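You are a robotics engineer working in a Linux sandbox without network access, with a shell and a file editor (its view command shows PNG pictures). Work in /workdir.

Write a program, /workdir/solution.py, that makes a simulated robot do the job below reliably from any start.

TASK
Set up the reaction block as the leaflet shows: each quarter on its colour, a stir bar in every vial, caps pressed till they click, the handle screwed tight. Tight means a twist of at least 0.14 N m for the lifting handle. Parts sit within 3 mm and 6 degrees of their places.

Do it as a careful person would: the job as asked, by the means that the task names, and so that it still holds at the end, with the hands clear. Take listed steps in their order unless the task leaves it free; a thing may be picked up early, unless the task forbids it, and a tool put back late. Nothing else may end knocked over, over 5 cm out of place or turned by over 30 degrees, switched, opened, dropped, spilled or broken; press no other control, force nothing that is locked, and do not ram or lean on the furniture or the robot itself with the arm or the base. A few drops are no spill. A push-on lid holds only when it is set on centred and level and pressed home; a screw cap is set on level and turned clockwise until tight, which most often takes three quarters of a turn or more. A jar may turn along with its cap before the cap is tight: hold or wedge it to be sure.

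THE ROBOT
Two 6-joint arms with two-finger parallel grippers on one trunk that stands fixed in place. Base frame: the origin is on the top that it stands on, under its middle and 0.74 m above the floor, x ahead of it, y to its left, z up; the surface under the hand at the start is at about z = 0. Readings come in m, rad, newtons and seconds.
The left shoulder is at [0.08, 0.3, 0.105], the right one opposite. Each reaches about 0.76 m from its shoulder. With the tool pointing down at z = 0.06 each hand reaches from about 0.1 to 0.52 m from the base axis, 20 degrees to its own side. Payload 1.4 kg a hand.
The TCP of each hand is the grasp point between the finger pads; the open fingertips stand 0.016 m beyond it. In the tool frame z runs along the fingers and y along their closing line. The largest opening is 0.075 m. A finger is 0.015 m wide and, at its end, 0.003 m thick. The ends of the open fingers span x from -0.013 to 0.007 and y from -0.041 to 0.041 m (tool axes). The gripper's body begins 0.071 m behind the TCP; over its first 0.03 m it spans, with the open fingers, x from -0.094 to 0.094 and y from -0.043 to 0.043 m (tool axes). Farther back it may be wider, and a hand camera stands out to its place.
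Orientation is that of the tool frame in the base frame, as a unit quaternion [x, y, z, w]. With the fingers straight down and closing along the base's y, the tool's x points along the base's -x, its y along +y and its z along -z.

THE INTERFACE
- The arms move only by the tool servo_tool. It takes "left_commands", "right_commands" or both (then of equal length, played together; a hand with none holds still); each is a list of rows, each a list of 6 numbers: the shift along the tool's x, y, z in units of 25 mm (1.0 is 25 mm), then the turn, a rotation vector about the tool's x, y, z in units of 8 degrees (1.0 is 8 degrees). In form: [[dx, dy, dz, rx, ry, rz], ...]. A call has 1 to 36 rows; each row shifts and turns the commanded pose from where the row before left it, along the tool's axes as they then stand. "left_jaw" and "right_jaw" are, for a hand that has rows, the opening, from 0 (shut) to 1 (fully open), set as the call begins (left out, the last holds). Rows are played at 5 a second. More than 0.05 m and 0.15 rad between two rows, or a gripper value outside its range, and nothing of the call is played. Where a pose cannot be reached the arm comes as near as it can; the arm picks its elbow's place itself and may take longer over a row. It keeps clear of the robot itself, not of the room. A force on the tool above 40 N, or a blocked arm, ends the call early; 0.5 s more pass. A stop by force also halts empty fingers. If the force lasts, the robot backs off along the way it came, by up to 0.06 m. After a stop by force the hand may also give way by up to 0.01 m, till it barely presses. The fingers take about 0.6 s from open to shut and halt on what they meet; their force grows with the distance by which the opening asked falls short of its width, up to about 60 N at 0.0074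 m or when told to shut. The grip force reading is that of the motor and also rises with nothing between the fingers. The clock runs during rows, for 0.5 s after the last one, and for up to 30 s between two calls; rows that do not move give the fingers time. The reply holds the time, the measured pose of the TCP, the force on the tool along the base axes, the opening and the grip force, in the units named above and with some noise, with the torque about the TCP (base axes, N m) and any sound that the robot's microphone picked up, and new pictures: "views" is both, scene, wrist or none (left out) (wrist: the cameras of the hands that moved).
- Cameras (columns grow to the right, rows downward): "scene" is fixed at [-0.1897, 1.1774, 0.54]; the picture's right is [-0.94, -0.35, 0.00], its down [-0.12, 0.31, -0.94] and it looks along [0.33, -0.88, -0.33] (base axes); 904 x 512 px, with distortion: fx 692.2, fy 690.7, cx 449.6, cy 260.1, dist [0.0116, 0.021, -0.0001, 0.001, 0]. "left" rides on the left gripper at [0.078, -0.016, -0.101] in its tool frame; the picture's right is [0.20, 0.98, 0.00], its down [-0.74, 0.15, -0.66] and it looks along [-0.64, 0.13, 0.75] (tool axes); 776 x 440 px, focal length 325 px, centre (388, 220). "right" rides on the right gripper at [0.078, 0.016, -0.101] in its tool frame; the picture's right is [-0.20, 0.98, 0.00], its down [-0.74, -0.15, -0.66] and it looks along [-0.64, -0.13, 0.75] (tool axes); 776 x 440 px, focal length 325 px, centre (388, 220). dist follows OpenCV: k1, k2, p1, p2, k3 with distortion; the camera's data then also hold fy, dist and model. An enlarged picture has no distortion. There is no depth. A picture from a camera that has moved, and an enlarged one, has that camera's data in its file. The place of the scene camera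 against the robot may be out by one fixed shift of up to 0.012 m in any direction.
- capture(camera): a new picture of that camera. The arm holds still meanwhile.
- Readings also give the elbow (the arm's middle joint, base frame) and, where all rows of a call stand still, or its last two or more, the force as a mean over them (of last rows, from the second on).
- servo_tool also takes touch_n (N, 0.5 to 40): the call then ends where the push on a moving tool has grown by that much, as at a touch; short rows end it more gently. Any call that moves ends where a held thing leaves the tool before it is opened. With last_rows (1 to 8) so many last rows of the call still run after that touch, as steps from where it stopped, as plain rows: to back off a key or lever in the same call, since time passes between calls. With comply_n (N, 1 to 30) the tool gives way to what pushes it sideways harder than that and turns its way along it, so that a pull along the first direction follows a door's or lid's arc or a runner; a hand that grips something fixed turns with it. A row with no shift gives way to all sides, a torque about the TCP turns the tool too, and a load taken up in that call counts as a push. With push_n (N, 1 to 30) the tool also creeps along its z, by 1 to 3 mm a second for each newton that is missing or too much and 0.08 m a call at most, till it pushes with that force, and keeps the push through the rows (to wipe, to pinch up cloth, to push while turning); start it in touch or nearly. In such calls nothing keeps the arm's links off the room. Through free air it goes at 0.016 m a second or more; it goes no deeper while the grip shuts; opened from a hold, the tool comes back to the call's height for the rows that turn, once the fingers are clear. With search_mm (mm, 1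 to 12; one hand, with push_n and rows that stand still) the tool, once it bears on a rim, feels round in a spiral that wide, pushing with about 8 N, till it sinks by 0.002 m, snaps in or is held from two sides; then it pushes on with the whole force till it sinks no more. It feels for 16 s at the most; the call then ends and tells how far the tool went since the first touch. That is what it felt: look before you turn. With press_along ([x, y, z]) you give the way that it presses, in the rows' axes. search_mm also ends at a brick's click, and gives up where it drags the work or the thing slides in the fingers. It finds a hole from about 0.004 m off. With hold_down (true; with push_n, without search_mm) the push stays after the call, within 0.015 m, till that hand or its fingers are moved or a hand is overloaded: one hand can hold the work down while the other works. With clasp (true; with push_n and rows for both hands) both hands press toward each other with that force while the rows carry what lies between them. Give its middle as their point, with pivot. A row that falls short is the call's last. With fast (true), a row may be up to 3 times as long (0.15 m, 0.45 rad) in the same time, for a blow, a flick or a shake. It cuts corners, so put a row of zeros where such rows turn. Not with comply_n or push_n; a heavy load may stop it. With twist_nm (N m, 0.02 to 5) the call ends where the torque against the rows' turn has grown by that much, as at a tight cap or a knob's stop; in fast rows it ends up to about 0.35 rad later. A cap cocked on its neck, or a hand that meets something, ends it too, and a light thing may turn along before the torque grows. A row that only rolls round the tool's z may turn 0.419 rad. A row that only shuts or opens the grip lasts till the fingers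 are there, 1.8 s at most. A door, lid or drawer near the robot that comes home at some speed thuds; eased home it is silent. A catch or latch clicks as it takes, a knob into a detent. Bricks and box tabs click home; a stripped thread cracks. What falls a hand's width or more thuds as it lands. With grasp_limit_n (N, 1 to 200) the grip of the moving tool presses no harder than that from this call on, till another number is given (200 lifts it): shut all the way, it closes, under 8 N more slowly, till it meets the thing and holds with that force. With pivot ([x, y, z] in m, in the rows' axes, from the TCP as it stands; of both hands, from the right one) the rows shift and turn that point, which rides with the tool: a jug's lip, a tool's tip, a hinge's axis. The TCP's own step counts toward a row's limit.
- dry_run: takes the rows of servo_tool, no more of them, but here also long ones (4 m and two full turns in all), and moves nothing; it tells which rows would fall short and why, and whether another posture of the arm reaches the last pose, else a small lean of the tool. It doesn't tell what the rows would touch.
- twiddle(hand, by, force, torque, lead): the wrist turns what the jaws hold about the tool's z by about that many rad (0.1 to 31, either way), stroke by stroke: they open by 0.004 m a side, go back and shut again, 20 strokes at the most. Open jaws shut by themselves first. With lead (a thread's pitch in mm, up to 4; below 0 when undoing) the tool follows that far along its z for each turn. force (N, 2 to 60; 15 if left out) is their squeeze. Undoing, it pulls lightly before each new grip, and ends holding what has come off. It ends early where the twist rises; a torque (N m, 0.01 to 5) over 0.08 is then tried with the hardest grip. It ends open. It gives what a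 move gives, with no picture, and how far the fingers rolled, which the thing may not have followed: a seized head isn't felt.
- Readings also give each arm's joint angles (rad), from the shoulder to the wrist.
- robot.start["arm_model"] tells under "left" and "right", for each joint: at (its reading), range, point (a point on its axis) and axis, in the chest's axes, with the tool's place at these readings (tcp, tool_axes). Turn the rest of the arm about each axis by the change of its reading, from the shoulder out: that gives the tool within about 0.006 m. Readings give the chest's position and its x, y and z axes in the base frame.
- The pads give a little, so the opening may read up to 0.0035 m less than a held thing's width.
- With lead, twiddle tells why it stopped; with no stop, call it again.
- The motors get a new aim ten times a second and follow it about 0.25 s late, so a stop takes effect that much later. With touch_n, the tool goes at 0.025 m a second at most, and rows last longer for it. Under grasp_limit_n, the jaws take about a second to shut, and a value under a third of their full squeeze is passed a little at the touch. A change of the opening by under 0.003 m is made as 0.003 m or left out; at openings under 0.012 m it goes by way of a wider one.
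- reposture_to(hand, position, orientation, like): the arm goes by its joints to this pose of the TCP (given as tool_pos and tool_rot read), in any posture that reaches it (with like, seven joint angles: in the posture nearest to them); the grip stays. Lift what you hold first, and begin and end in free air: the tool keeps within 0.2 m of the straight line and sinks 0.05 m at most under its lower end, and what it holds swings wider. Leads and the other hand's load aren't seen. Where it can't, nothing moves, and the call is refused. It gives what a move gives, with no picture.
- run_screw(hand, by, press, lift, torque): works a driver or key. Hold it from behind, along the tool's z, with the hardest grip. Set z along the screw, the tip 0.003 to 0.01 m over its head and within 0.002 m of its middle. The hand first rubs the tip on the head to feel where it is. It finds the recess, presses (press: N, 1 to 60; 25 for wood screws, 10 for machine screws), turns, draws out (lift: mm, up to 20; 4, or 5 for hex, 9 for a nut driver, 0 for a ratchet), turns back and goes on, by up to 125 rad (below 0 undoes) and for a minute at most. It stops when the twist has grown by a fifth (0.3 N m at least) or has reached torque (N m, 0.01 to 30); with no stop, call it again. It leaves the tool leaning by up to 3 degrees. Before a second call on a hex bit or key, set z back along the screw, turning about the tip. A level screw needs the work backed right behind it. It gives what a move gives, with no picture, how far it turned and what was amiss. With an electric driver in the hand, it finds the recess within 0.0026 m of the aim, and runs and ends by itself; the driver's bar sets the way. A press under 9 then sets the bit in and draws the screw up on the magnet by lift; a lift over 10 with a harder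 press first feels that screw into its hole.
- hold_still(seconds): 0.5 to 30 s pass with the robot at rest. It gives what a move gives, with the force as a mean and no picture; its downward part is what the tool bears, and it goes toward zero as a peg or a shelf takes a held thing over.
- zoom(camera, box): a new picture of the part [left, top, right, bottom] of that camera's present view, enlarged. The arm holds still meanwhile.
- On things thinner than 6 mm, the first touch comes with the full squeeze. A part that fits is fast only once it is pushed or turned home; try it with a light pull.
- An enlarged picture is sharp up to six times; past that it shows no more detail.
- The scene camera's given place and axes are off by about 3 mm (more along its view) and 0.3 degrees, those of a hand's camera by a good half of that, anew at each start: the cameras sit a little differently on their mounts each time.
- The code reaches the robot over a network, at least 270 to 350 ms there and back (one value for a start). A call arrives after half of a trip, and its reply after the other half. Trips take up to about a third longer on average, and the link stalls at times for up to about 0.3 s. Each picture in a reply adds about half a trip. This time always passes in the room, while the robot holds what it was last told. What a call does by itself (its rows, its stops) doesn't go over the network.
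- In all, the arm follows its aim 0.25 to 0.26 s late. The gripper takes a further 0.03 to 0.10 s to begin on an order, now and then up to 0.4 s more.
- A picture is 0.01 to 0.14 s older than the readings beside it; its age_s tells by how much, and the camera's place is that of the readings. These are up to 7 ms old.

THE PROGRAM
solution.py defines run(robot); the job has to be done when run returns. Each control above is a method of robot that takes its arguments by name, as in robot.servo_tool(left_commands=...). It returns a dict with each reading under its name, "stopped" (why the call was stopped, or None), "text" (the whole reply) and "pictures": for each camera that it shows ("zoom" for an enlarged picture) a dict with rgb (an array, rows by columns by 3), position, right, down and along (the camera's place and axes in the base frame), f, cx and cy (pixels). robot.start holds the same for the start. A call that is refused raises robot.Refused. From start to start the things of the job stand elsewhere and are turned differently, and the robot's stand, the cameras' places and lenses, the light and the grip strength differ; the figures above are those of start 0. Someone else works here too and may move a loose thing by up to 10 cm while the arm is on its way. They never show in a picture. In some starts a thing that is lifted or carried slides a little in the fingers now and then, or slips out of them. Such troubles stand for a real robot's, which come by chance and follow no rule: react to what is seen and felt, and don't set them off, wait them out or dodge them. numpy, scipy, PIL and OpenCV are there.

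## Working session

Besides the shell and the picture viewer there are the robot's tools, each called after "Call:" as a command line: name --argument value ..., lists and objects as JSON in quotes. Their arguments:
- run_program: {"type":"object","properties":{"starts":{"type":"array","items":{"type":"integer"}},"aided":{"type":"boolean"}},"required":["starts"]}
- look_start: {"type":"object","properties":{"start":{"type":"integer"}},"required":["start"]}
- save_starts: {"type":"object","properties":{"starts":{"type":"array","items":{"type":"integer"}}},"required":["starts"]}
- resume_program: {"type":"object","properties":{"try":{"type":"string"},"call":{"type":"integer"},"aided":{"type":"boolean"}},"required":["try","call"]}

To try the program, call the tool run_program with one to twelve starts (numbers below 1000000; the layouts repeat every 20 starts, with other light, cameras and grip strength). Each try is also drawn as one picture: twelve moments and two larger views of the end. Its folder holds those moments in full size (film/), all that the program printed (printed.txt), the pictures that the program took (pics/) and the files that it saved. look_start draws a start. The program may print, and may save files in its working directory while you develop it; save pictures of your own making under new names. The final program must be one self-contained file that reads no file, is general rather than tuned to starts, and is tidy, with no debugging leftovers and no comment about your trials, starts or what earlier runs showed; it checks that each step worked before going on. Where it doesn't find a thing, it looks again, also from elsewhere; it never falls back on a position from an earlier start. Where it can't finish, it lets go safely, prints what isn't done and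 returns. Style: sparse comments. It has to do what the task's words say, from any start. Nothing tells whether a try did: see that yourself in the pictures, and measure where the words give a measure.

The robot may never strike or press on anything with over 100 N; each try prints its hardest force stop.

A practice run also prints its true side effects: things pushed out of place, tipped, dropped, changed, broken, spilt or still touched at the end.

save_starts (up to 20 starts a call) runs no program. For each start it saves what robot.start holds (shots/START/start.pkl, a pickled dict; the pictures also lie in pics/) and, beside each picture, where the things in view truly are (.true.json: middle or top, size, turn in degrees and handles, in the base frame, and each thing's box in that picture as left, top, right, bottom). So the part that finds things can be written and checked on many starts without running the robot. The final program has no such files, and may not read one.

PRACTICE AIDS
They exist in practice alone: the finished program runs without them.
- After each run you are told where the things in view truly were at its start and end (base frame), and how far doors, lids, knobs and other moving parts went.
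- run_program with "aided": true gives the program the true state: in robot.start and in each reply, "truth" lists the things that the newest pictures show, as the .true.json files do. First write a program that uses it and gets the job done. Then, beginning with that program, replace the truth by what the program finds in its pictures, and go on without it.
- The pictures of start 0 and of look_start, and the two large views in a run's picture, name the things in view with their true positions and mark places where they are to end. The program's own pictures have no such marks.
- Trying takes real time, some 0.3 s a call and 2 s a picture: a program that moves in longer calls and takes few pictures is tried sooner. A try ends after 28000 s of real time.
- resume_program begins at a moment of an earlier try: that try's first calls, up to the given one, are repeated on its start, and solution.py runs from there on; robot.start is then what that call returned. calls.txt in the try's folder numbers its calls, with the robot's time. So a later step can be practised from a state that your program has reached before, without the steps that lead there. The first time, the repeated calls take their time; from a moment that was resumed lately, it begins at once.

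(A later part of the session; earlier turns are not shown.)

```bash
cd /workdir; cat src/h_cell.py src/i_plan.py
```

```text
# Places from which each hand looks over the table: radius, azimuth, height, tilt, roll.
SURVEY = [(0.3, -3, 0.19, 12, 0), (0.3, -45, 0.2, 14, 0), (0.17, -42, 0.18, 7, 0), (0.2, 0, 0.175, 4, 90), (0.16, 0, 0.175, 5, 0),
          (0.2, 25, 0.175, 4, -90), (0.3, 35, 0.19, 12, 0), (0.17, 50, 0.18, 7, 0)]
PARK = (0.2, 40, 0.21, 18, 0)


def stance(arm, r, azimuth, z, tilt, roll):
    p = arm.base + r * heading(np.array(arm.side * azimuth * DEG)) + z * EZ
    return inverse(arm.base, aimed(arm.base, p, tilt * DEG, arm.side * roll * DEG))


class Cell(Room):
    """The robot in its room: moving, looking, and learning its own errors."""

    def __init__(self, robot):
        super().__init__()
        self.robot, self.stirrer, self.views, self.clicks = robot, None, [], 0
        self.arms = [Arm(self, "left"), Arm(self, "right")]

    def call(self, name, **arguments):
        try:
            reply = getattr(self.robot, name)(**arguments)
        except self.robot.Refused as refusal:
            raise Trouble(f"the robot refused: {refusal}")
        self.clicks += any(word in str(reply.get("heard")) for word in ("snap", "click"))
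        if reply.get("heard"): log('HEARD', reply["heard"])
        if "left_tool_pos" in reply:
            for arm in self.arms:
                arm.read(reply)
        return reply

    def way(self, arm, goal, jaw):
        for other in self.arms:
            if other is not arm and self.stirrer and abs(other.angles - stance(other, *PARK))[0] > 0.3:
                self.park(other)
        path = self.route(arm, goal, max(arm.gap, jaw or 0))
        if path is None:
            raise Trouble("no clear way")
        return path

    def move(self, arm, path, jaw=None):
        arm.follow(path, jaw=jaw)
        if norm(arm.tool[:3, 3] - forward(arm.base, path[-1])[:3, 3]) > 0.02:
            raise Trouble("the arm fell short")

    def travel(self, arm, goal, jaw=None):
        self.move(arm, self.way(arm, goal, jaw), jaw)

    def park(self, arm):
        path = self.route(arm, stance(arm, *PARK), arm.gap)
        if path is None:
            raise Trouble("no clear way back")
        self.move(arm, path)

    def approach(self, arm, T, target, jaw=None):
        """Goes toward T, up to the last place at a safe distance that has the target in sight. Tells if there is one."""
        path = self.way(arm, inverse(arm.base, T), jaw)
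        tools = forward(arm.base, path)
        Q = put(inv(tools @ arm.lens), target[None])[:, 0]
        seen = (abs(Q[:, 0]) < 0.9 * Q[:, 2]) & (Q[:, 1] > -0.55 * Q[:, 2]) & (Q[:, 1] < 0.15 * Q[:, 2])
        stops = np.flatnonzero(seen & (norm(tools[:, :3, 3] - T[:3, 3]) > 0.05) & (Q[:, 2] < 0.36))
        if len(stops):
            self.move(arm, path[:stops[-1] + 1], jaw)
        return len(stops) > 0

    def look(self, arm, points=None):
        """A picture from the hand, enlarged round the points if they are given."""
        if points is not None:
            f, cx, cy = arm.optics
            Q = put(inv(arm.tool @ arm.lens), points)
            uv, size = Q[:, :2] / np.maximum(Q[:, 2:], 0.01) * f + [cx, cy], 2 * np.array([cx, cy])
            low, high = np.clip(uv.min(0), 0, size), np.clip(uv.max(0), 0, size)
            span = size * max(((high - low) / size).max(), 0.2)
            if span[0] < 0.9 * size[0]:
                corner = np.clip((low + high - span) / 2, 0, size - span)
                box = [int(x) for x in np.r_[corner, corner + span]]
                return View(self.call("zoom", camera=arm.name, box=box)["pictures"]["zoom"], arm)
        return View(self.call("capture", camera=arm.name)["pictures"][arm.name], arm)

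    def viewpoints(self, arm, target, distances, margin, floor=None, ahead=25 * DEG):
        """Joint angles at which the hand's camera has the target well in sight, and the camera's places."""
        ways = grid(np.arange(0, 56, 5) * DEG, np.array([-105, -80, -40, 0, 40, 80, 105]) * DEG, np.array([-18, 0, 18]) * DEG, distances)
        tools = aimed(arm.base, target, *ways.T[:3])
        sight = arm.mount[:3, 3] + ways[:, 3:] * [-np.sin(ahead), 0.1 * arm.side, np.cos(ahead)]
        tools = shifted(tools, -np.einsum("nij,nj->ni", tools[:, :3, :3], sight))
        q, eyes = inverse(arm.base, tools), (tools @ arm.mount)[:, :3, 3]
        keep = (arm.leeway(q) > 0.02) & (unit(eyes - target)[:, 2] > 0.42)
        keep[keep] = self.clearance(arm, q[keep], OPEN, floor=floor) >= margin
        return q[keep], eyes[keep]

    def look_down(self, arm, target, size, skip=()):
        """A picture of the target from as nearly straight above as the hand gets."""
        q, eyes = map(np.vstack, zip(*(self.viewpoints(arm, target, (0.19, 0.22, 0.26), 0.015, ahead=a * DEG) for a in (14, 21))))
        if not len(q):
            raise Trouble("no place to look from")
        self.travel(arm, q[(3 * radius(unit(eyes - target)) + self.dimness(eyes, target + 0.04 * EZ, skip) + 0.08 * norm(q - arm.angles)).argmin()])
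        return self.look(arm, target + barrel(size, [0 * EZ, 0.06 * EZ]))

    def survey(self):
        self.views = []
        for arm in self.arms:
            for place in SURVEY:
                self.travel(arm, stance(arm, *place), OPEN)
                self.views.append(self.look(arm))

    def find_stirrer(self):
        found = [(view.arm, dots[0]) for view in self.views for dots in [find_dots(view)] if dots]
        if not found:
            raise Trouble("the stirrer was not found")
        spots = np.array([T[:3, 3] for _, T in found])
        T = found[norm(spots[:, None] - spots).sum(1).argmin()][1]
        self.stirrer = Part(Stirrer(), T, doubts(1e-7, 1e-7))
        self.parts.append(self.stirrer)

    def sight_holder(self, arm, sightings):
        """Measures the hand's camera against the holder from several postures. Tells whether these agree."""
        stirrer, tried, count = self.stirrer, [], 0
        while count < 5 and len(tried) < 10:
            middle = put(stirrer.T, EZ * FLOOR)
            q, eyes = self.viewpoints(arm, middle, (0.22, 0.26, 0.3), 0.025, 0.1 if count else 0.135)
            if not len(q):
                break
            novelty = norm((q[:, None] - np.reshape(tried, (-1, 6))) * [1, 2, 2, 1, 1, 0.5]).min(1, initial=9)
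            steep = unit(eyes - middle)[:, 2]
            tried.append(q[(novelty + steep if count else np.minimum(novelty, 0.5) + steep - abs(q[:, 4:]).sum(1)).argmax()])
            if self.route(arm, tried[-1], OPEN) is None:
                continue
            self.travel(arm, tried[-1])
            for points in [middle + barrel(0.075, [0 * EZ])][:count] + [None]:
                view = self.look(arm, points)
                if measure_camera(view, stirrer):
                    sightings.append(sighting(view, stirrer))
                    count += 1
                    misfit = calibrate(self.arms, stirrer, sightings)
                    log('cal', arm.name, stirrer.match, stirrer.points, misfit.max())
                    if misfit.max() > 9 and count > 1:
                        return False
                    break
        return count >= 3

    def learn_arms(self):
        for _ in range(4):
            sightings = []
            if all(self.sight_holder(arm, sightings) for arm in self.arms):
                break
            for arm in self.arms:
                arm.params = MODEL_USUAL.copy()
            if sightings:
                arm, joints, seen, _ = sightings[-1]
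                T = arm.true_pose(joints) @ arm.lens @ inv(seen)
                self.stirrer.T = pose(put(T, FLOOR * EZ) * [1, 1, 0], about(2, yaw_of(T)))
        else:
            raise Trouble("the holder could not be measured")
        for view in self.views:
            view.update()


HOVER, RELAY = 0.04, 2.0
PAD = np.array([[FINGER_EDGE, -0.01], [FINGER_EDGE, 0.016], [-0.005, 0.016], [-0.027, -0.01]])
PAD = np.vstack([np.linspace(a, b, 40) for a, b in zip(PAD, PAD[1:])])


class Grip:
    """The tool's pose in a part's frame. Early is how far above its seat the part has to be let go."""

    def __init__(self, point, closing, tilt, pad, width, slack, cost, early=0.0, straight_up=False):
        R = about(2, closing - np.pi / 2) @ about(1, -tilt) @ np.diag([-1.0, 1, -1])
        self.T = pose(point - R @ [pad[0], 0, pad[1]], R)
        self.width, self.opening, self.early = width, width + 2 * slack, early
        self.cost = cost + 0.3 * min(abs(tilt / (30 * DEG)), 2.3) ** 2
        self.back = EZ if straight_up else -R[:, 2]

    def moved_to(self, T):
        grip = copy.copy(self)
        grip.T = T
        return grip


def round_grip(low, tilt, width, slack, cost=0.0, early=0.0):
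    """Across the part's axis, with the pads reaching down to the height low."""
    pad = 0.001 + 0.005 * np.clip(tilt / (25 * DEG), -1, 1), 0.016 - 0.01 * ramp(abs(tilt), 30 * DEG, 70 * DEG)
    return Grip(EZ * low, np.pi / 2, tilt, pad, width, slack, cost, early)


def wall_grip(way, flip, tilt, inner, outer, top, depth, slack, cost=0.0, early=0.0):
    """From above, with one finger in a round hole and the other outside its wall."""
    R = about(2, tilt)[:2, :2]
    across, down = (PAD @ R.T).T
    across = across[down > down.max() - depth]
    inner = np.sqrt(inner ** 2 - np.ptp(across) ** 2 / 4)
    pad = np.array([(across.min() + across.max()) / 2, down.max() - depth]) @ R
    return Grip(heading(np.array(way)) * (inner + outer) / 2 + EZ * top, way + flip * np.pi, tilt, pad, outer - inner, slack, cost, early, True)


@functools.lru_cache(None)
def grips(shape):
    tilts = lambda low, high: np.arange(low, high + 1, 7.5) * DEG
    if isinstance(shape, Ring):
        return [wall_grip(0.0, flip, t, shape.inner, shape.outer, shape.height, 0.015, 0.008, early=0.007) for flip in (0, 1) for t in tilts(0, 45)]
    if isinstance(shape, Quarter):
        return [wall_grip(way * DEG, flip, t, shape.bore, 0.024, shape.height, 0.015, 0.005, ramp(t, 15 * DEG, 0), 0 if way else 0.007)
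                for way in (0, 135, -135) for flip in (0, 1) for t in tilts(0, 45)]
    if isinstance(shape, Handle):
        return [round_grip(0.055, t, 0.028, 0.0075) for t in tilts(-30, 90)]
    if isinstance(shape, Probe):
        return [round_grip(0.077, t, 0.013, 0.008) for t in tilts(-30, 90)]
    if isinstance(shape, Vial):
        standing = [round_grip(low, t, 0.0272, 0.007, cost, max(0.0, 0.035 - low))
                    for low, cost in ((0.044, 0.15), (0.035, 0), (0.024, 0.8)) for t in tilts(-45, 60)]
        return standing + [Grip(EZ * 0.038, np.pi / 2, t, (0.001, reach), 0.0272, 0.007, cost)
                           for reach, cost in ((0.006, -0.5), (0.012, 0)) for t in np.r_[tilts(52.5, 135), -tilts(45, 135)]]
    if isinstance(shape, Cap):
        return [round_grip(0.0025, t, 0.0338, 0.006, 0.4 * (t / (20 * DEG) - 0.5) ** 2) for t in tilts(-37.5, 60)]
    return [Grip(-EZ * depth, np.pi / 2, t, (0.001 + 0.004 * np.clip(t / (25 * DEG), -1, 1), 0.016), 0.018, 0.005, cost)
            for depth, cost in ((0.0045, 0), (0.0022, 0.4)) for t in tilts(-37.5, 45)]


def alike(shape, T):
    """All poses in which the part looks the same as at T."""
    if not shape.symmetric:
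        return T @ spins(180 if isinstance(shape, Bar) else 360)
    if T[2, 2] > 0.5:
        return T @ spins(10)
    side = unit(np.cross(T[:3, 2], EZ))
    rolls = np.array([-30, -20, -10, 0, 10, 20, 30]) * DEG
    return pose(T[:3, 3], np.c_[np.cross(side, T[:3, 2]), side, T[:3, 2]]) @ pose(R=about(2, np.r_[rolls, rolls + np.pi]))


def underside(shape, T):
    low = put(T, skin(shape))[:, 2].min()
    return low - 0.008 if isinstance(shape, Bar) and low > 0.008 else low


class Station:
    """Where a part is taken or left: poses that are all as good, and how far it must rise to be free of the place."""

    def __init__(self, shape, poses, rise=0.03, final=False, skip=()):
        self.poses, self.rise, self.final, self.skip = poses, rise, final, skip
        self.floor = 0.0 if final else underside(shape, poses[0])


def rate(room, arm, part, station, options):
    """For each grip, the cost of its best use at the station, and the part's pose for that."""
    G, back = np.array([g.T for g in options]), np.array([g.back for g in options])
    opening, width, early = np.array([(g.opening, g.width, g.early * station.final) for g in options]).T
    tools = shifted(station.poses[:, None] @ G, early[:, None] * EZ)
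    back = back @ np.swapaxes(station.poses[:, :3, :3], 1, 2)
    up = np.broadcast_to((station.rise - early)[:, None] * EZ, back.shape)
    q = np.array([inverse(arm.base, shifted(tools, d)) for d in (0, back * HOVER / 2, back * HOVER, up / 2, up)])
    free = arm.leeway(q).min(0)
    tips = tools[..., 2, 3] - abs(tools[..., 2, 1]) * (opening / 2 + 0.003) + (tools[..., 2, [0, 2]] @ PAD[::13].T).min(-1)
    cost = ramp(free, 0.25, 0) ** 2 + 0.25 * abs(q[0, ..., 4]) + 0.1 * abs(q[0, ..., 5]) + 0.3 * ramp(q[2, ..., 2], 1.2, 0.75)
    cost[(free < 0) | (tips < station.floor + 0.0003) | (tools[..., 2, 2] > -0.25)] = np.inf
    cost[cost > np.sort(cost, 0)[min(13, len(cost) - 1)]] = np.inf
    clear = np.where(np.isfinite(cost), FAR, 0)
    for rows, gaps in (([0], opening), ([1, 2], opening), ([3, 4], width)):
        i, k = np.nonzero(clear > 0.001)
        if len(i):
            here = room.clearance(arm, q[rows][:, i, k], gaps[k], skip=(part, *station.skip), floor=station.floor - 0.012)
            low = room.lowest(arm, q[0, i, k], gaps[k]) - station.floor if rows == [0] else 1
            clear[i, k] = np.minimum(clear[i, k], here.min(0)) * (low > 0)
    cost += np.where(clear > 0.001, 2 * ramp(clear, 0.012, 0) ** 2, np.inf)
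    i, k = np.nonzero(np.isfinite(cost) & station.final)
    if len(i):
        eyes = (forward(arm.base, q[4, i, k]) @ arm.mount)[:, :3, 3]
        cost[i, k] += room.dimness(eyes, station.poses[i, :3, 3] + station.rise * EZ, (part, *station.skip))
    return cost.min(0), station.poses[cost.argmin(0)]


class Move:
    """One arm takes the part with one grip, at the pose seen as source, and leaves it at the station."""

    def __init__(self, cost, arm, grip, source, station):
        self.cost, self.arm, self.grip, self.source, self.station = cost, arm, grip, source, station


def rests(shape, spots, lying):
    """Stations at which a part can be left on the way."""
    if lying:
        poses = [pose(p) @ S @ pose([-shape.height / 2, 0, shape.outer], about(1, np.pi / 2)) for p in spots[:2] for S in spins(45)]
    elif shape.symmetric:
        poses = pose(spots)
    else:
        turns = spins(30, 180) @ pose(EZ * Bar.thick) if isinstance(shape, Bar) else spins(20)
        poses = [pose(p) @ S for p in spots[:3] for S in turns]
    return [Station(shape, alike(shape, T)) for T in poses]


def plan(room, parts, goal):
    """The first move of the cheapest way to bring one of the parts to the goal, if need be by putting it down between."""
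    shape = parts[0].shape
    options = grips(shape)
    own = np.tile([g.cost for g in options], 2)

    def costs(part, station):
        cost, poses = zip(*(rate(room, arm, part, station, options) for arm in room.arms))
        return np.concatenate(cost), np.concatenate(poses)

    takes = []
    for part in parts:
        cost, poses = costs(part, Station(shape, alike(shape, part.T), 0.036))
        takes.append((part, cost + own + part.shunned(room.arms, options, poses), poses))
    onward = [(costs(None, goal)[0], goal)]

    def best():
        total, part, k, poses, station = min((((cost + rest).min(), part, (cost + rest).argmin(), poses, station)
                                              for part, cost, poses in takes for rest, station in onward), key=lambda c: c[0])
        return part, Move(total, room.arms[k // len(options)], options[k % len(options)], poses[k], station)

    for lying in (False, True)[:1 + any(p.T[2, 2] < 0.5 for p in parts)]:
        if best()[1].cost < RELAY + 1 + 2 * lying * RELAY:
            break
        stops = [(costs(parts[0] if len(parts) == 1 else None, s)[0], s) for s in rests(shape, room.free_spots(parts), lying)]
        for _ in range(2):
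            onward += [(cost + RELAY + min((cost + own + rest).min() for rest, _ in onward), s) for cost, s in stops]
    return best()


def quadrant(colour):
    return pose(R=about(2, QUADRANT[colour] + np.pi / 4)) @ pose([PITCH_CIRCLE, 0, FLOOR])


class Seat:
    """Where a part belongs on the one below it, and how far above that the two first meet."""

    def __init__(self, shape, below, T, entry):
        self.shape, self.below, self.local, self.entry, self.part = shape, below, T, entry, None

    @property
    def T(self):
        return self.below.part.T @ self.local

    def confine(self):
        """Keeps its part upright and within the play that it has there."""
        off = inv(self.T) @ self.part.T
        shift = off[:3, 3] * [1, 1, 0]
        spin = 0 if self.shape.symmetric else np.clip(yaw_of(off), -1.5 * DEG, 1.5 * DEG)
        self.part.T = self.T @ pose(shift * self.shape.play / max(norm(shift), self.shape.play), about(2, spin))
        self.part.doubt = doubts(0.6 * self.shape.play, 0.3 * DEG, 0.7 * DEG, 0.0003)

    def station(self):
        poses = self.T @ spins(10) if isinstance(self.shape, Bar) else alike(self.shape, self.T)
        return Station(self.shape, poses, max(self.entry, 0.034 * isinstance(self.shape, Quarter)) + 0.006, True,
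                       [self.below.part] * isinstance(self.below.shape, Vial))


def leaflet_steps(stirrer):
    holder = Seat(stirrer.shape, None, None, 0)
    holder.part, vial, bar, cap, foot = stirrer, Vial(), Bar(), Cap(), Quarter.height - Quarter.depth
    quarters = [Seat(Quarter(colour), holder, quadrant(colour), RIM - FLOOR) for colour in QUADRANT]
    vials = [Seat(vial, below, pose(foot * EZ), Quarter.depth) for below in quarters]
    return {"insulating ring": [Seat(Ring(), holder, pose(PLATE * EZ), RIM - PLATE)],
            "quarters": quarters,
            "lifting handle": [Seat(Handle(), holder, pose(POST * EZ), STUD - POST)],
            "vials": vials,
            "stir bars": [Seat(bar, below, pose((Vial.height + 0.0085) * EZ), 0.0) for below in vials],
            "caps": [Seat(cap, below, pose((Vial.height - 0.0078) * EZ), 0.0078) for below in vials],
            "temperature probe": [Seat(Probe(), quarters[3], pose([*Quarter.socket, foot]), Quarter.depth)]}


def hardest(room, seats):
    """The seat that would be hardest to get at once the others are taken."""
    def cost(seat):
        room.fixtures, fixtures = room.fixtures + [Part(s.shape, s.T) for s in seats if s is not seat], room.fixtures
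        options, station = grips(seat.shape), seat.station()
        costs = [(rate(room, arm, None, station, options)[0] + [g.cost for g in options]).min() for arm in room.arms]
        room.fixtures = fixtures
        return min(costs[0] + RELAY * (side < 0), costs[1] + RELAY * (side > 0))

    side = sum(p.T[1, 3] for p in room.parts if type(p.shape) is type(seats[0].shape) and not p.seat)
    return seats[0] if len(seats) == 1 else max(seats, key=cost)
```

```bash
cd /workdir; cat src/j_job.py
```

```text
class Moved(Trouble):
    pass


class Missing(Trouble):
    pass


class Watch(Cell):
    """Keeps track of the parts: on the table, in the hand and on the holder."""

    def near(self, point, reach):
        return [p for p in self.parts if not isinstance(p.shape, Leaflet) and norm(p.middle - point) < reach + p.shape.bound]

    def stack(self):
        return [self.stirrer] + [seat.part for seats in self.steps.values() for seat in seats if seat.part]

    def marks(self):
        return [p for p in self.stack() if not isinstance(p.shape, Bar)]

    def places(self, centre=None, reach=9):
        P = FLOOR_GRID + 0.003 * EZ
        P = P[(P[:, 0] > 0.09) & (radius(P - (0 if centre is None else centre)) < reach)]
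        return P[self.distance(P[:, None] + 0.01 * EZ, [p for p in self.parts[2:] if not p.seat], -1) > 0.004]

    def take_stock(self, views):
        places = self.places()
        for shape in self.shapes:
            missing = shape.count - sum(p.shape is shape for p in self.parts)
            if missing:
                self.parts += detect(shape, views, [p for p in self.parts if not isinstance(p.shape, Leaflet)], places)[:missing]

    def inspect(self, arm, part, earlier=()):
        """Measures a part that is at rest, and the hand against it."""
        view, before = self.look(arm, part.middle + barrel(part.shape.bound + 0.015, [-0.01 * EZ, 0.01 * EZ])), part.T
        others = [p for p in self.near(part.middle, 0.12) if p is not part]
        part.T = shifted(before, best_shift([*earlier, view], [part], others, 0.014))
        part.doubt = part.resting_doubt()
        adjust([*earlier, view], [part], others, 0.003, (0.0006, 0.12 * DEG))
        log('inspect', type(part.shape).__name__, agreement(view.traces), change(before, part.T) * 1e3, tr(part))
        shot(view, 'inspect')
        if agreement(view.traces)[0] < 0.42:
            part.T = before
            self.seek(arm, part)
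            raise Moved("a part was not where it had been")
        arm.align(view)
        return view

    def seek(self, arm, part):
        views = [self.look(arm)]
        self.parts.remove(part)
        for more in (None, 0, 1):
            if more is not None:
                q, eyes = self.viewpoints(arm, part.middle * [1, 1, 0], (0.26, 0.3), 0.025, 0.11)
                if not len(q):
                    break
                self.travel(arm, q[(norm(eyes[:, None] - [v.eye for v in views]).min(1).clip(0, 0.1) - 0.02 * norm(q - arm.angles)).argmax()])
                views.append(self.look(arm))
            found = detect(part.shape, views, self.near(part.middle, 0.3), self.places(part.middle, 0.14))
            log('seek', [(p.middle, round(p.score, 2), round(p.match, 2)) for p in found])
            shot(views[-1], 'seek')
            if found and more is not None:
                part.T = found[0].T
                self.parts.append(part)
                return

    def doubt_grip(self, part, loose=1):
        tool, sway = part.holder.tool, min(part.shape.sway * loose, 6 * DEG)
        doubt = np.diag(np.array([0.002 * loose, 0.001, 0.003 * loose, sway / 2, sway, sway / 2]) ** 2)
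        part.doubt = moved_doubt(doubt, tool[:3, :3], part.T[:3, 3] - put(tool, 0.008 * EZ))

    def check_grip(self, view, part, others=()):
        """Measures the part in the hand, and looks for it more widely if it has slid."""
        self.doubt_grip(part)
        adjust([view], [part], others, 0.003)
        if part.match < 0.5 and part.points > 10:
            start, tries = part.gripped, [(part.match + 0.1, part.local, part.gripped)]
            for angle in np.array([0, -6, 6, -12, 12, -20, 20, -30, 30]) * DEG:
                part.local = pose(0.008 * EZ, about(1, angle)) @ pose(-0.008 * EZ) @ start
                part.T = shifted(part.T, best_shift([view], [part], others, 0.012))
                part.gripped = part.local
                self.doubt_grip(part, 3)
                adjust([view], [part], others, 0.003)
                tries.append((part.match - 0.2 * abs(angle), part.local, part.local))
            log('SLID?', np.array([t[0] for t in tries]))
            part.match, part.local, part.gripped = max(tries, key=lambda t: t[0])
        part.holder.used = part.holder.used.moved_to(inv(part.local))

    def align(self, view, reach, loose=()):
        """Measures the hand's camera against what is on the holder, and with that some loose parts."""
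        marks, arm = self.marks(), view.arm
        before, load = {p: p.local for p in [*marks, *loose]}, [arm.held] if arm.held else []
        if reach > 0.004:
            view.nudge(np.r_[-best_shift([view], marks, load, 2 * reach), 0, 0, 0])
        adjust([view], [*marks, *loose], load, min(reach, 0.004), (reach * 0.7, 0.4 * DEG))
        match, count = agreement(t for t in view.traces if t.part in marks)
        log('align', match, count, 'cam', change(arm.tool, view.tool) * 1e3)
        if match < 0.4:
            shot(view, 'lost')
            for p, local in before.items():
                p.local = local
            self.follow_holder(arm)
            raise Moved("the holder was not where it had been")
        for p in marks[1:]:
            p.seat.confine()
        arm.align(view)

    def look_at_seat(self, arm, seat, part, wide=False):
        if wide or seat.below.part is self.stirrer:
            around = put(self.stirrer.T, RIM * EZ) + barrel(0.08, [0 * EZ])
        else:
            around = put(seat.T, seat.entry * EZ) + barrel(0.045, [0 * EZ])
        return self.look(arm, np.vstack([around, put(part.T, skin(part.shape))]))

    def register(self, arm, seat, reach, wide=False):
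        """Measures the seat and the part in the hand in one picture."""
        view, before = self.look_at_seat(arm, seat, arm.held, wide), arm.held.local
        self.align(view, reach)
        traces = view.traces
        self.check_grip(view, arm.held, self.marks())
        view.traces += traces
        log('held', arm.held.match, arm.held.points, change(before, arm.held.local) * 1e3, tr(arm.held, seat.below.part))
        shot(view, 'register')

    def follow_holder(self, arm):
        view, centre = self.look(arm), self.stirrer.T
        taken = {p.shape.paint: p for p in self.stack() if isinstance(p.shape, Quarter)}
        steps = grid(np.arange(-0.12, 0.121, 0.004), np.arange(-0.12, 0.121, 0.004), [0])
        poses = (centre @ pose(steps)[:, None] @ pose(R=about(2, np.arange(-40, 41, 4) * DEG))).reshape(-1, 4, 4)
        score = np.zeros(len(poses))
        for colour in QUADRANT:
            inner, outer = Quarter(colour).stencil() if colour in taken else (spots(0.009, 0, 8), spots(0.017, 0, 8))
            outer = spots(0.011, Quarter.height - 0.002, 6) if colour in taken else outer
            like = likeness(view.smooth, colour) * (hsv(view.smooth)[..., 2] > 0.25)
            for P, weight in ((inner[::1 + len(inner) // 12], 1), (outer, -0.5)):
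                uv = view.pixel(put(poses @ quadrant(colour), P))
                score += weight * (view.pick(like, uv) * view.open_at(uv)).mean(1)
        stack, marks = self.stack(), self.marks()
        before = {p: p.T for p in stack}
        for p in stack:
            p.T = poses[score.argmax()] @ inv(centre) @ p.T
        cam = view.cam
        adjust([view], marks, [arm.held] if arm.held else [], 0.006, (0.006, 2 * DEG))
        match = agreement(view.traces)[0]
        shot(view, 'follow')
        T = cam @ inv(view.cam) @ self.stirrer.T
        T = pose(put(T, RIM * EZ) * [1, 1, 0] + centre[2, 3] * EZ, about(2, yaw_of(T)))
        log('follow holder', score.max(), match, change(centre, T) * 1e3)
        for p in stack:
            p.T = (T @ inv(centre) if match > 0.45 else np.eye(4)) @ before[p]

    def sits(self, view, seat, part):
        """Measures a part that has been let go. Tells whether it rests in its seat."""
        part.T = shifted(part.T, (seat.T - part.T)[2, 3] * EZ)
        part.doubt = moved_doubt(doubts(0.0015, 2.5 * DEG, part.shape.spin, 0.003), np.eye(3), np.zeros(3))
        self.align(view, 0.004, [part])
        off = inv(seat.T) @ part.T
        log('verify', off[:3, 3] * 1e3, np.degrees([tilt_of(off), yaw_of(off)]), part.match, part.points, REC.truth(part))
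        shot(view, 'verify')
        if isinstance(part.shape, Vial): log('floor', self.floor_contrast(view, part))
        low, level = (0.002, 3 * DEG) if isinstance(part.shape, (Ring, Quarter)) else (0.003, 5.5 * DEG)
        return part.match > 0.45 and part.points > 20 and off[2, 3] < low and tilt_of(off) < level and radius(off[:3, 3]) < 0.003

    def verify(self, arm, seat, part):
        if self.sits(self.look_at_seat(arm, seat, part), seat, part):
            return
        if self.sits(self.look_down(arm, put(seat.T, seat.entry * EZ), part.shape.bound + 0.03, [part]), seat, part):
            return
        if part.match < 0.45:
            self.seek(arm, part)
        raise Trouble("a part did not come to rest in its seat")

    def floor_contrast(self, view, vial):
        """How uneven the vial's floor looks through its mouth."""
        P = grid(np.arange(-10, 11) * 1e-3, np.arange(-10, 11) * 1e-3, [0.004])
        eye = put(inv(vial.T), view.eye)
        P = put(vial.T, P[(radius(P) < 0.0095) & (radius(P + (eye - P) * (Vial.height - 0.004) / eye[2]) < 0.0115)])
        P = P[view.open_at(view.pixel(P)) & ~hidden(P, view.eye, [(p.shape, p.T) for p in self.marks() if isinstance(p.shape, Handle)])]
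        light = tones(view.sample(view.pixel(P), cv2.GaussianBlur(view.smooth, (0, 0), view.f / 800)))[:, 0]
        log('floor points', len(P), np.degrees(np.arccos(unit(eye)[2])))
        return np.ptp(np.percentile(light, [4, 96])) if len(P) > 60 else 0.0

    def verify_bar(self, arm, seat, part):
        vial = seat.below.part
        part.T = vial.T @ pose(0.005 * EZ)
        view = self.look_down(arm, part.middle, 0.04, [vial, part])
        self.align(view, 0.005)
        log('bar', self.floor_contrast(view, vial), REC.truth(part))
        shot(view, 'bar')


class Job(Watch):
    def prepare(self):
        self.survey()
        self.find_stirrer()
        self.learn_arms()
        self.parts.append(find_leaflet(self.views, self.stirrer) or Part(Leaflet(), pose(self.stirrer.T[:3, 3] + 0.14 * EX)))
        self.steps = leaflet_steps(self.stirrer)
        shapes = dict.fromkeys(seat.shape for seats in self.steps.values() for seat in seats)
        self.shapes = sorted(shapes, key=lambda shape: (shape.paint == "label", isinstance(shape, (Probe, Bar))))
        self.take_stock(self.views)
        self.level = level_map(self.views, [p for p in self.parts if p.shape.paint != "label" and p is not self.parts[1]])
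        for part in self.parts:
            if isinstance(part.shape, (Probe, Handle)):
                self.fixtures.append(Part(Post(0.006, 0.03 if isinstance(part.shape, Probe) else 0.014), pose(part.T[:3, 3])))
            log('found', type(part.shape).__name__, part.middle * 1e3, np.degrees(tilt_of(part.T)))
        self.ground = 0.012

    def take(self, part, move):
        arm, grip, shape = move.arm, move.grip, part.shape
        arm.drift, start, twist = np.zeros(6), part.T, inv(part.T) @ move.source
        grasp = lambda back: shifted(part.T @ twist @ grip.T, (part.T @ twist)[:3, :3] @ grip.back * back)
        views = [self.inspect(arm, part)] if self.approach(arm, grasp(HOVER), part.middle, grip.opening) else []
        self.travel(arm, inverse(arm.base, grasp(HOVER)), grip.opening)
        self.inspect(arm, part, views)
        if norm(put(start, shape.middle) - part.middle) > 0.015:
            raise Moved("a part had shifted")
        part.failed.append((arm, grasp(0)))
        arm.glide(grasp(0.022))
        arm.settle(grasp(0.022), within=0.001)
        arm.glide(grasp(0), 0.008, free=False)
        miss = arm.miss(grasp(0), np.zeros(3))
        if 0.0012 < norm(miss) < 0.005:
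            arm.glide(grasp(0), free=False)
        log('at grasp', miss * 1e3, arm.miss(grasp(0), np.zeros(3)) * 1e3, arm.wrench)
        if norm(arm.miss(grasp(0), np.zeros(3))) < 0.004:
            arm.grip(0, grasp_limit_n=shape.squeeze)
            log('gap', arm.gap, grip.width)
        if not -0.0045 < arm.gap - grip.width < 0.003:
            arm.grip(grip.opening)
            arm.glide(grasp(HOVER))
            raise Trouble("the grip failed")
        part.failed.pop()
        part.T = arm.tool @ inv(grip.T)
        part.hand_to(arm)
        arm.held, arm.held_gap, arm.used = part, arm.gap, grip
        arm.glide(shifted(arm.tool, 0.036 * (part.T[:3, 2] if isinstance(shape, Probe) else EZ)))

    def release(self, arm):
        part, grip = arm.held, arm.used
        back = part.T[:3, :3] @ grip.back
        part.hand_to(None)
        arm.held = None
        arm.grip(grip.opening)
        arm.glide(shifted(arm.tool, back * HOVER))

    def holding(self, arm, station):
        """The best pose for the part in the hand at that station."""
        cost, poses = rate(self, arm, arm.held, station, [arm.used])
        if not np.isfinite(cost[0]):
            raise Trouble("the place is out of reach with this grip")
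        return poses[0]

    def put_down(self, arm, station):
        part, T = arm.held, self.holding(arm, station)
        self.travel(arm, inverse(arm.base, shifted(T, station.rise * EZ) @ inv(part.local)))
        view = self.look(arm, put(part.T, skin(part.shape) * 1.3))
        self.check_grip(view, part)
        shot(view, 'in hand')
        arm.glide(shifted(T, 0.008 * EZ) @ inv(part.local))
        for depth in (0.003, 0.006, 0.009):
            goal = shifted(T, -depth * EZ) @ inv(part.local)
            arm.glide(goal, 0.004, free=False)
            log('put down', depth, arm.miss(goal, np.zeros(3)) * 1e3, arm.wrench)
            if arm.miss(goal, np.zeros(3))[2] > 0.003:
                break
        arm.relax()
        self.release(arm)

    def empty(self, arm):
        """Puts down what the hand holds, or looks for what it has lost."""
        part = arm.held
        try:
            if arm.gap > arm.held_gap - 0.005:
                spots = self.free_spots([part])
                stations = rests(part.shape, spots, False) * (not isinstance(part.shape, Probe)) + rests(part.shape, spots, True) * part.shape.symmetric
                costs = [rate(self, arm, part, s, [arm.used])[0][0] + 9 * (s.poses[0, 2, 2] < 0.5) for s in stations]
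                return self.put_down(arm, stations[np.argmin(costs)])
        except Slipped:
            pass
        part.hand_to(None)
        arm.held = None
        log('LOST', type(part.shape).__name__, part.middle * 1e3)
        self.seek(arm, part)
        log('TRUTH', REC.truth(part))

    def line_up(self, arm, seat):
        """Brings the part in the hand over its seat. Returns the tool's pose for each height of the part above that."""
        part, station = arm.held, seat.station()
        spin = inv(seat.T) @ (self.first_stroke(arm, station) if isinstance(seat.shape, Handle) else self.holding(arm, station))
        over = lambda height: shifted(seat.T @ spin, height * EZ) @ inv(part.local)
        if self.approach(arm, over(station.rise), put(self.stirrer.T, RIM * EZ)):
            self.register(arm, seat, 0.006, True)
        self.travel(arm, inverse(arm.base, over(station.rise)))
        for k, height in enumerate([station.rise] + [seat.entry + 0.004] * 3):
            arm.settle(over(height), part.local[:3, 3], 0.0012)
            before = arm.miss(over(height), part.local[:3, 3])
            self.register(arm, seat, 0.002 if k else 0.005)
            miss = arm.miss(over(height), part.local[:3, 3])
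            log('line up', k, miss * 1e3, np.degrees(change(arm.tool, over(height))[3:]))
            if k and norm(miss - before) < 0.001:
                break
        arm.settle(over(height), part.local[:3, 3], 0.0005)
        return over

    def sink(self, arm, over, height, push=0):
        """Lowers the part to that height, and stirs it about if it catches. Returns the height that it has got to."""
        reached = lambda: arm.miss(over(0), arm.held.local[:3, 3])[2]
        arm.glide(over(height), 0.005, free=False, push=push)
        for size in (0.0015, 0.003):
            log('sink', height, arm.miss(over(0), arm.held.local[:3, 3]) * 1e3, arm.wrench)
            if reached() > height + 0.0035:
                ring = heading(np.arange(13) * np.pi / 4) * size * ramp(np.arange(13), 12, 9)[:, None]
                path = inverse(arm.base, np.array([shifted(over(reached()), d) for d in ring]))
                arm.follow(path, 0.004, free=False, push=min((reached() - height) / 0.003, 2.5))
            else:
                break
        return reached()

    def enter(self, arm, seat):
        """Brings the part in the hand into the mouth of its seat, and on as far as the fingers can follow."""
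        shape, failure = seat.shape, None
        for _ in range(5 if isinstance(shape, (Handle, Probe)) else 3):
            try:
                over = self.line_up(arm, seat)
            except Moved as moved:
                failure = moved
                continue
            if isinstance(shape, Bar):
                arm.settle(over(0), arm.held.local[:3, 3], 0.0005)
                log('bar over', arm.miss(over(0), arm.held.local[:3, 3]) * 1e3)
                return over
            height, inside = self.sink(arm, over, max(seat.entry - 0.008, 0)), seat.entry - 0.003
            if height < inside and height > arm.used.early + 0.001 and shape.fall:
                height = self.sink(arm, over, arm.used.early, 0.7)
            if height < min(inside, shape.fall or 1):
                return over
            arm.glide(over(seat.entry + 0.006), free=False)
            failure = Trouble("a part did not go in")
            log('TROUBLE', failure, height)
        raise failure

    def insert(self, arm, seat):
        part, clicks = arm.held, self.clicks
        over = self.enter(arm, seat)
        if isinstance(part.shape, Cap):
            self.press(arm, over, part.local[:3, 3], 20, clicks)
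        elif isinstance(part.shape, Handle):
            self.screw(arm, over)
        elif not isinstance(part.shape, Bar):
            arm.relax()
        self.release(arm)
        (self.verify_bar if isinstance(part.shape, Bar) else self.verify)(arm, seat, part)
        if isinstance(part.shape, Cap):
            self.thumb(arm, seat, part, over(0)[:3, :3], clicks)
        part.seat, seat.part = seat, part
        if not isinstance(part.shape, Bar):
            seat.confine()

    def press(self, arm, over, point, most, clicks):
        """Bears straight down, harder and harder till it clicks, and steers against the hand's sliding aside."""
        height = lambda: arm.miss(over(0), point)[2]
        steer = np.zeros(6)
        for force in (f for f in (4, 7, 10, 13, 16, 20, 24, 28) if f <= most):
            if self.clicks > clicks or height() < -0.005:
                break
            q = inverse(arm.base, over(height()))
            arm.bear(arm.motor_angles(q), arm.give(q, force * DOWN, point) + force * steer)
            steer += 0.6 * (inverse(arm.base, over(height())) - arm.angles) / max(force, 6)
            log('press', force, arm.miss(over(0), point) * 1e3, np.degrees(change(over(0), arm.tool)[3:]), arm.wrench, arm.gap)
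        arm.relax()

    def thumb(self, arm, seat, cap, R, clicks):
        """Presses a cap that has not clicked yet with the tips of the shut fingers."""
        tip = np.array([0.001 - 0.006 * np.clip(R[2, 0] / 0.1, -1, 1), 0, 0.016])
        over = lambda height: pose(put(cap.T, Cap.height * EZ) + height * EZ - R @ tip, R)
        for _ in range(2):
            if self.clicks > clicks:
                return
            self.travel(arm, inverse(arm.base, shifted(over(0), -0.03 * R[:, 2])), 0.01)
            self.verify(arm, seat, cap)
            self.travel(arm, inverse(arm.base, over(0.015)))
            arm.grip(0, grasp_limit_n=10)
            arm.settle(over(0.004), tip)
            arm.glide(over(0), 0.004, free=False)
            self.press(arm, over, tip, 28, clicks)
            arm.glide(shifted(over(0), -0.03 * R[:, 2]), free=False)
        if self.clicks == clicks:
            raise Trouble("a cap did not click")

    def strokes(self, arm, T, local):
        """Turns of the handle, running clockwise, over the widest range that is free."""
        angles = np.arange(180, -181, -5) * DEG
        tools = T @ pose(R=about(2, angles)) @ inv(local)
        q = inverse(arm.base, tools)
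        good = (arm.leeway(q) > 0.04) & (abs(q[:, 4]) < 0.7)
        good[good] = self.clearance(arm, q[good], arm.used.opening, skip=[arm.held]) > 0.004
        runs = [list(run) for ok, run in itertools.groupby(range(len(q)), good.__getitem__) if ok]
        return angles[min(runs, key=lambda run: abs(np.array(run) - 36).min())] if runs else angles[36:37]

    def first_stroke(self, arm, station):
        T = self.holding(arm, station)
        angles = self.strokes(arm, T, arm.held.local)
        station.poses = T @ pose(R=about(2, angles[angles < 61 * DEG][:6]))
        return self.holding(arm, station)

    def screw(self, arm, over):
        """Turns the handle, stroke by stroke, till the twist stops it twice running, the second time with a fresh grip."""
        local, T = arm.held.local, over(0) @ arm.held.local
        angles = self.strokes(arm, T, local)
        turned = lambda: yaw_of(inv(T) @ arm.held.T)
        path = lambda angles: inverse(arm.base, shifted(T, 0.002 * EZ) @ pose(R=about(2, angles)) @ inv(local))
        stroke, total, stalled = angles[angles < 1e-3][:28], 0, False
        log('strokes', np.degrees(angles[[0, -1]]), arm.held.T[:3, 3] * 1e3)
        while total < 50:
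            arm.follow(path(stroke), 0.012 if stalled else 0.025, free=False, push=1, twist_nm=0.2)
            gain, stopped = stroke[0] - turned(), "torque" in (arm.stopped or "")
            total += max(gain, 0.3)
            log('stroke', total / 2 / np.pi, np.degrees(gain), (arm.held.T - T)[:3, 3] * 1e3, arm.wrench, arm.gap)
            if stalled and stopped and gain < 20 * DEG:
                return arm.relax()
            stalled, stroke = stopped, angles[max(0, abs(angles).argmin() - 8):][:28]
            arm.grip(arm.used.opening)
            arm.follow(path(np.linspace(turned(), stroke[0], 20)))
            arm.grip(0, grasp_limit_n=Handle.squeeze)
        self.release(arm)
        raise Trouble("the handle did not get tight")

    def fetch(self, seat):
        """Takes a part for the seat, and brings it there or to a place on the way."""
        loose = lambda: [p for p in self.parts if p.shape is seat.shape and not p.seat]
        if not loose():
            self.survey()
            self.take_stock(self.views)
        if not loose():
            raise Missing("a part was not found")
        part, move = plan(self, loose(), seat.station())
        log('PLAN', type(seat.shape).__name__, seat.shape.paint, move.cost, move.arm.name, part.middle * 1e3, 'tilt', np.degrees(np.arccos(-move.grip.T[2, 2])),
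            '' if move.station.final else 'relay', move.station.poses[0][:3, 3] * 1e3)
        if not np.isfinite(move.cost):
            raise Missing("a part is out of reach")
        self.take(part, move)
        if move.station.final:
            self.insert(move.arm, seat)
        else:
            self.put_down(move.arm, move.station)

    def fill(self, seat):
        failure = Trouble("a part could not be seated")
        for _ in range(8):
            try:
                for arm in self.arms:
                    if arm.held:
                        self.empty(arm)
                self.fetch(seat)
            except Missing:
                raise
            except Trouble as trouble:
                failure = trouble
                log('TROUBLE', trouble)
            if seat.part:
                return
        raise failure

    def work(self):
        self.prepare()
        for name, seats in self.steps.items():
            while any(s.part is None for s in seats):
                checkpoint(self)
                self.fill(hardest(self, [s for s in seats if s.part is None]))
        for arm in self.arms:
            self.park(arm)
```

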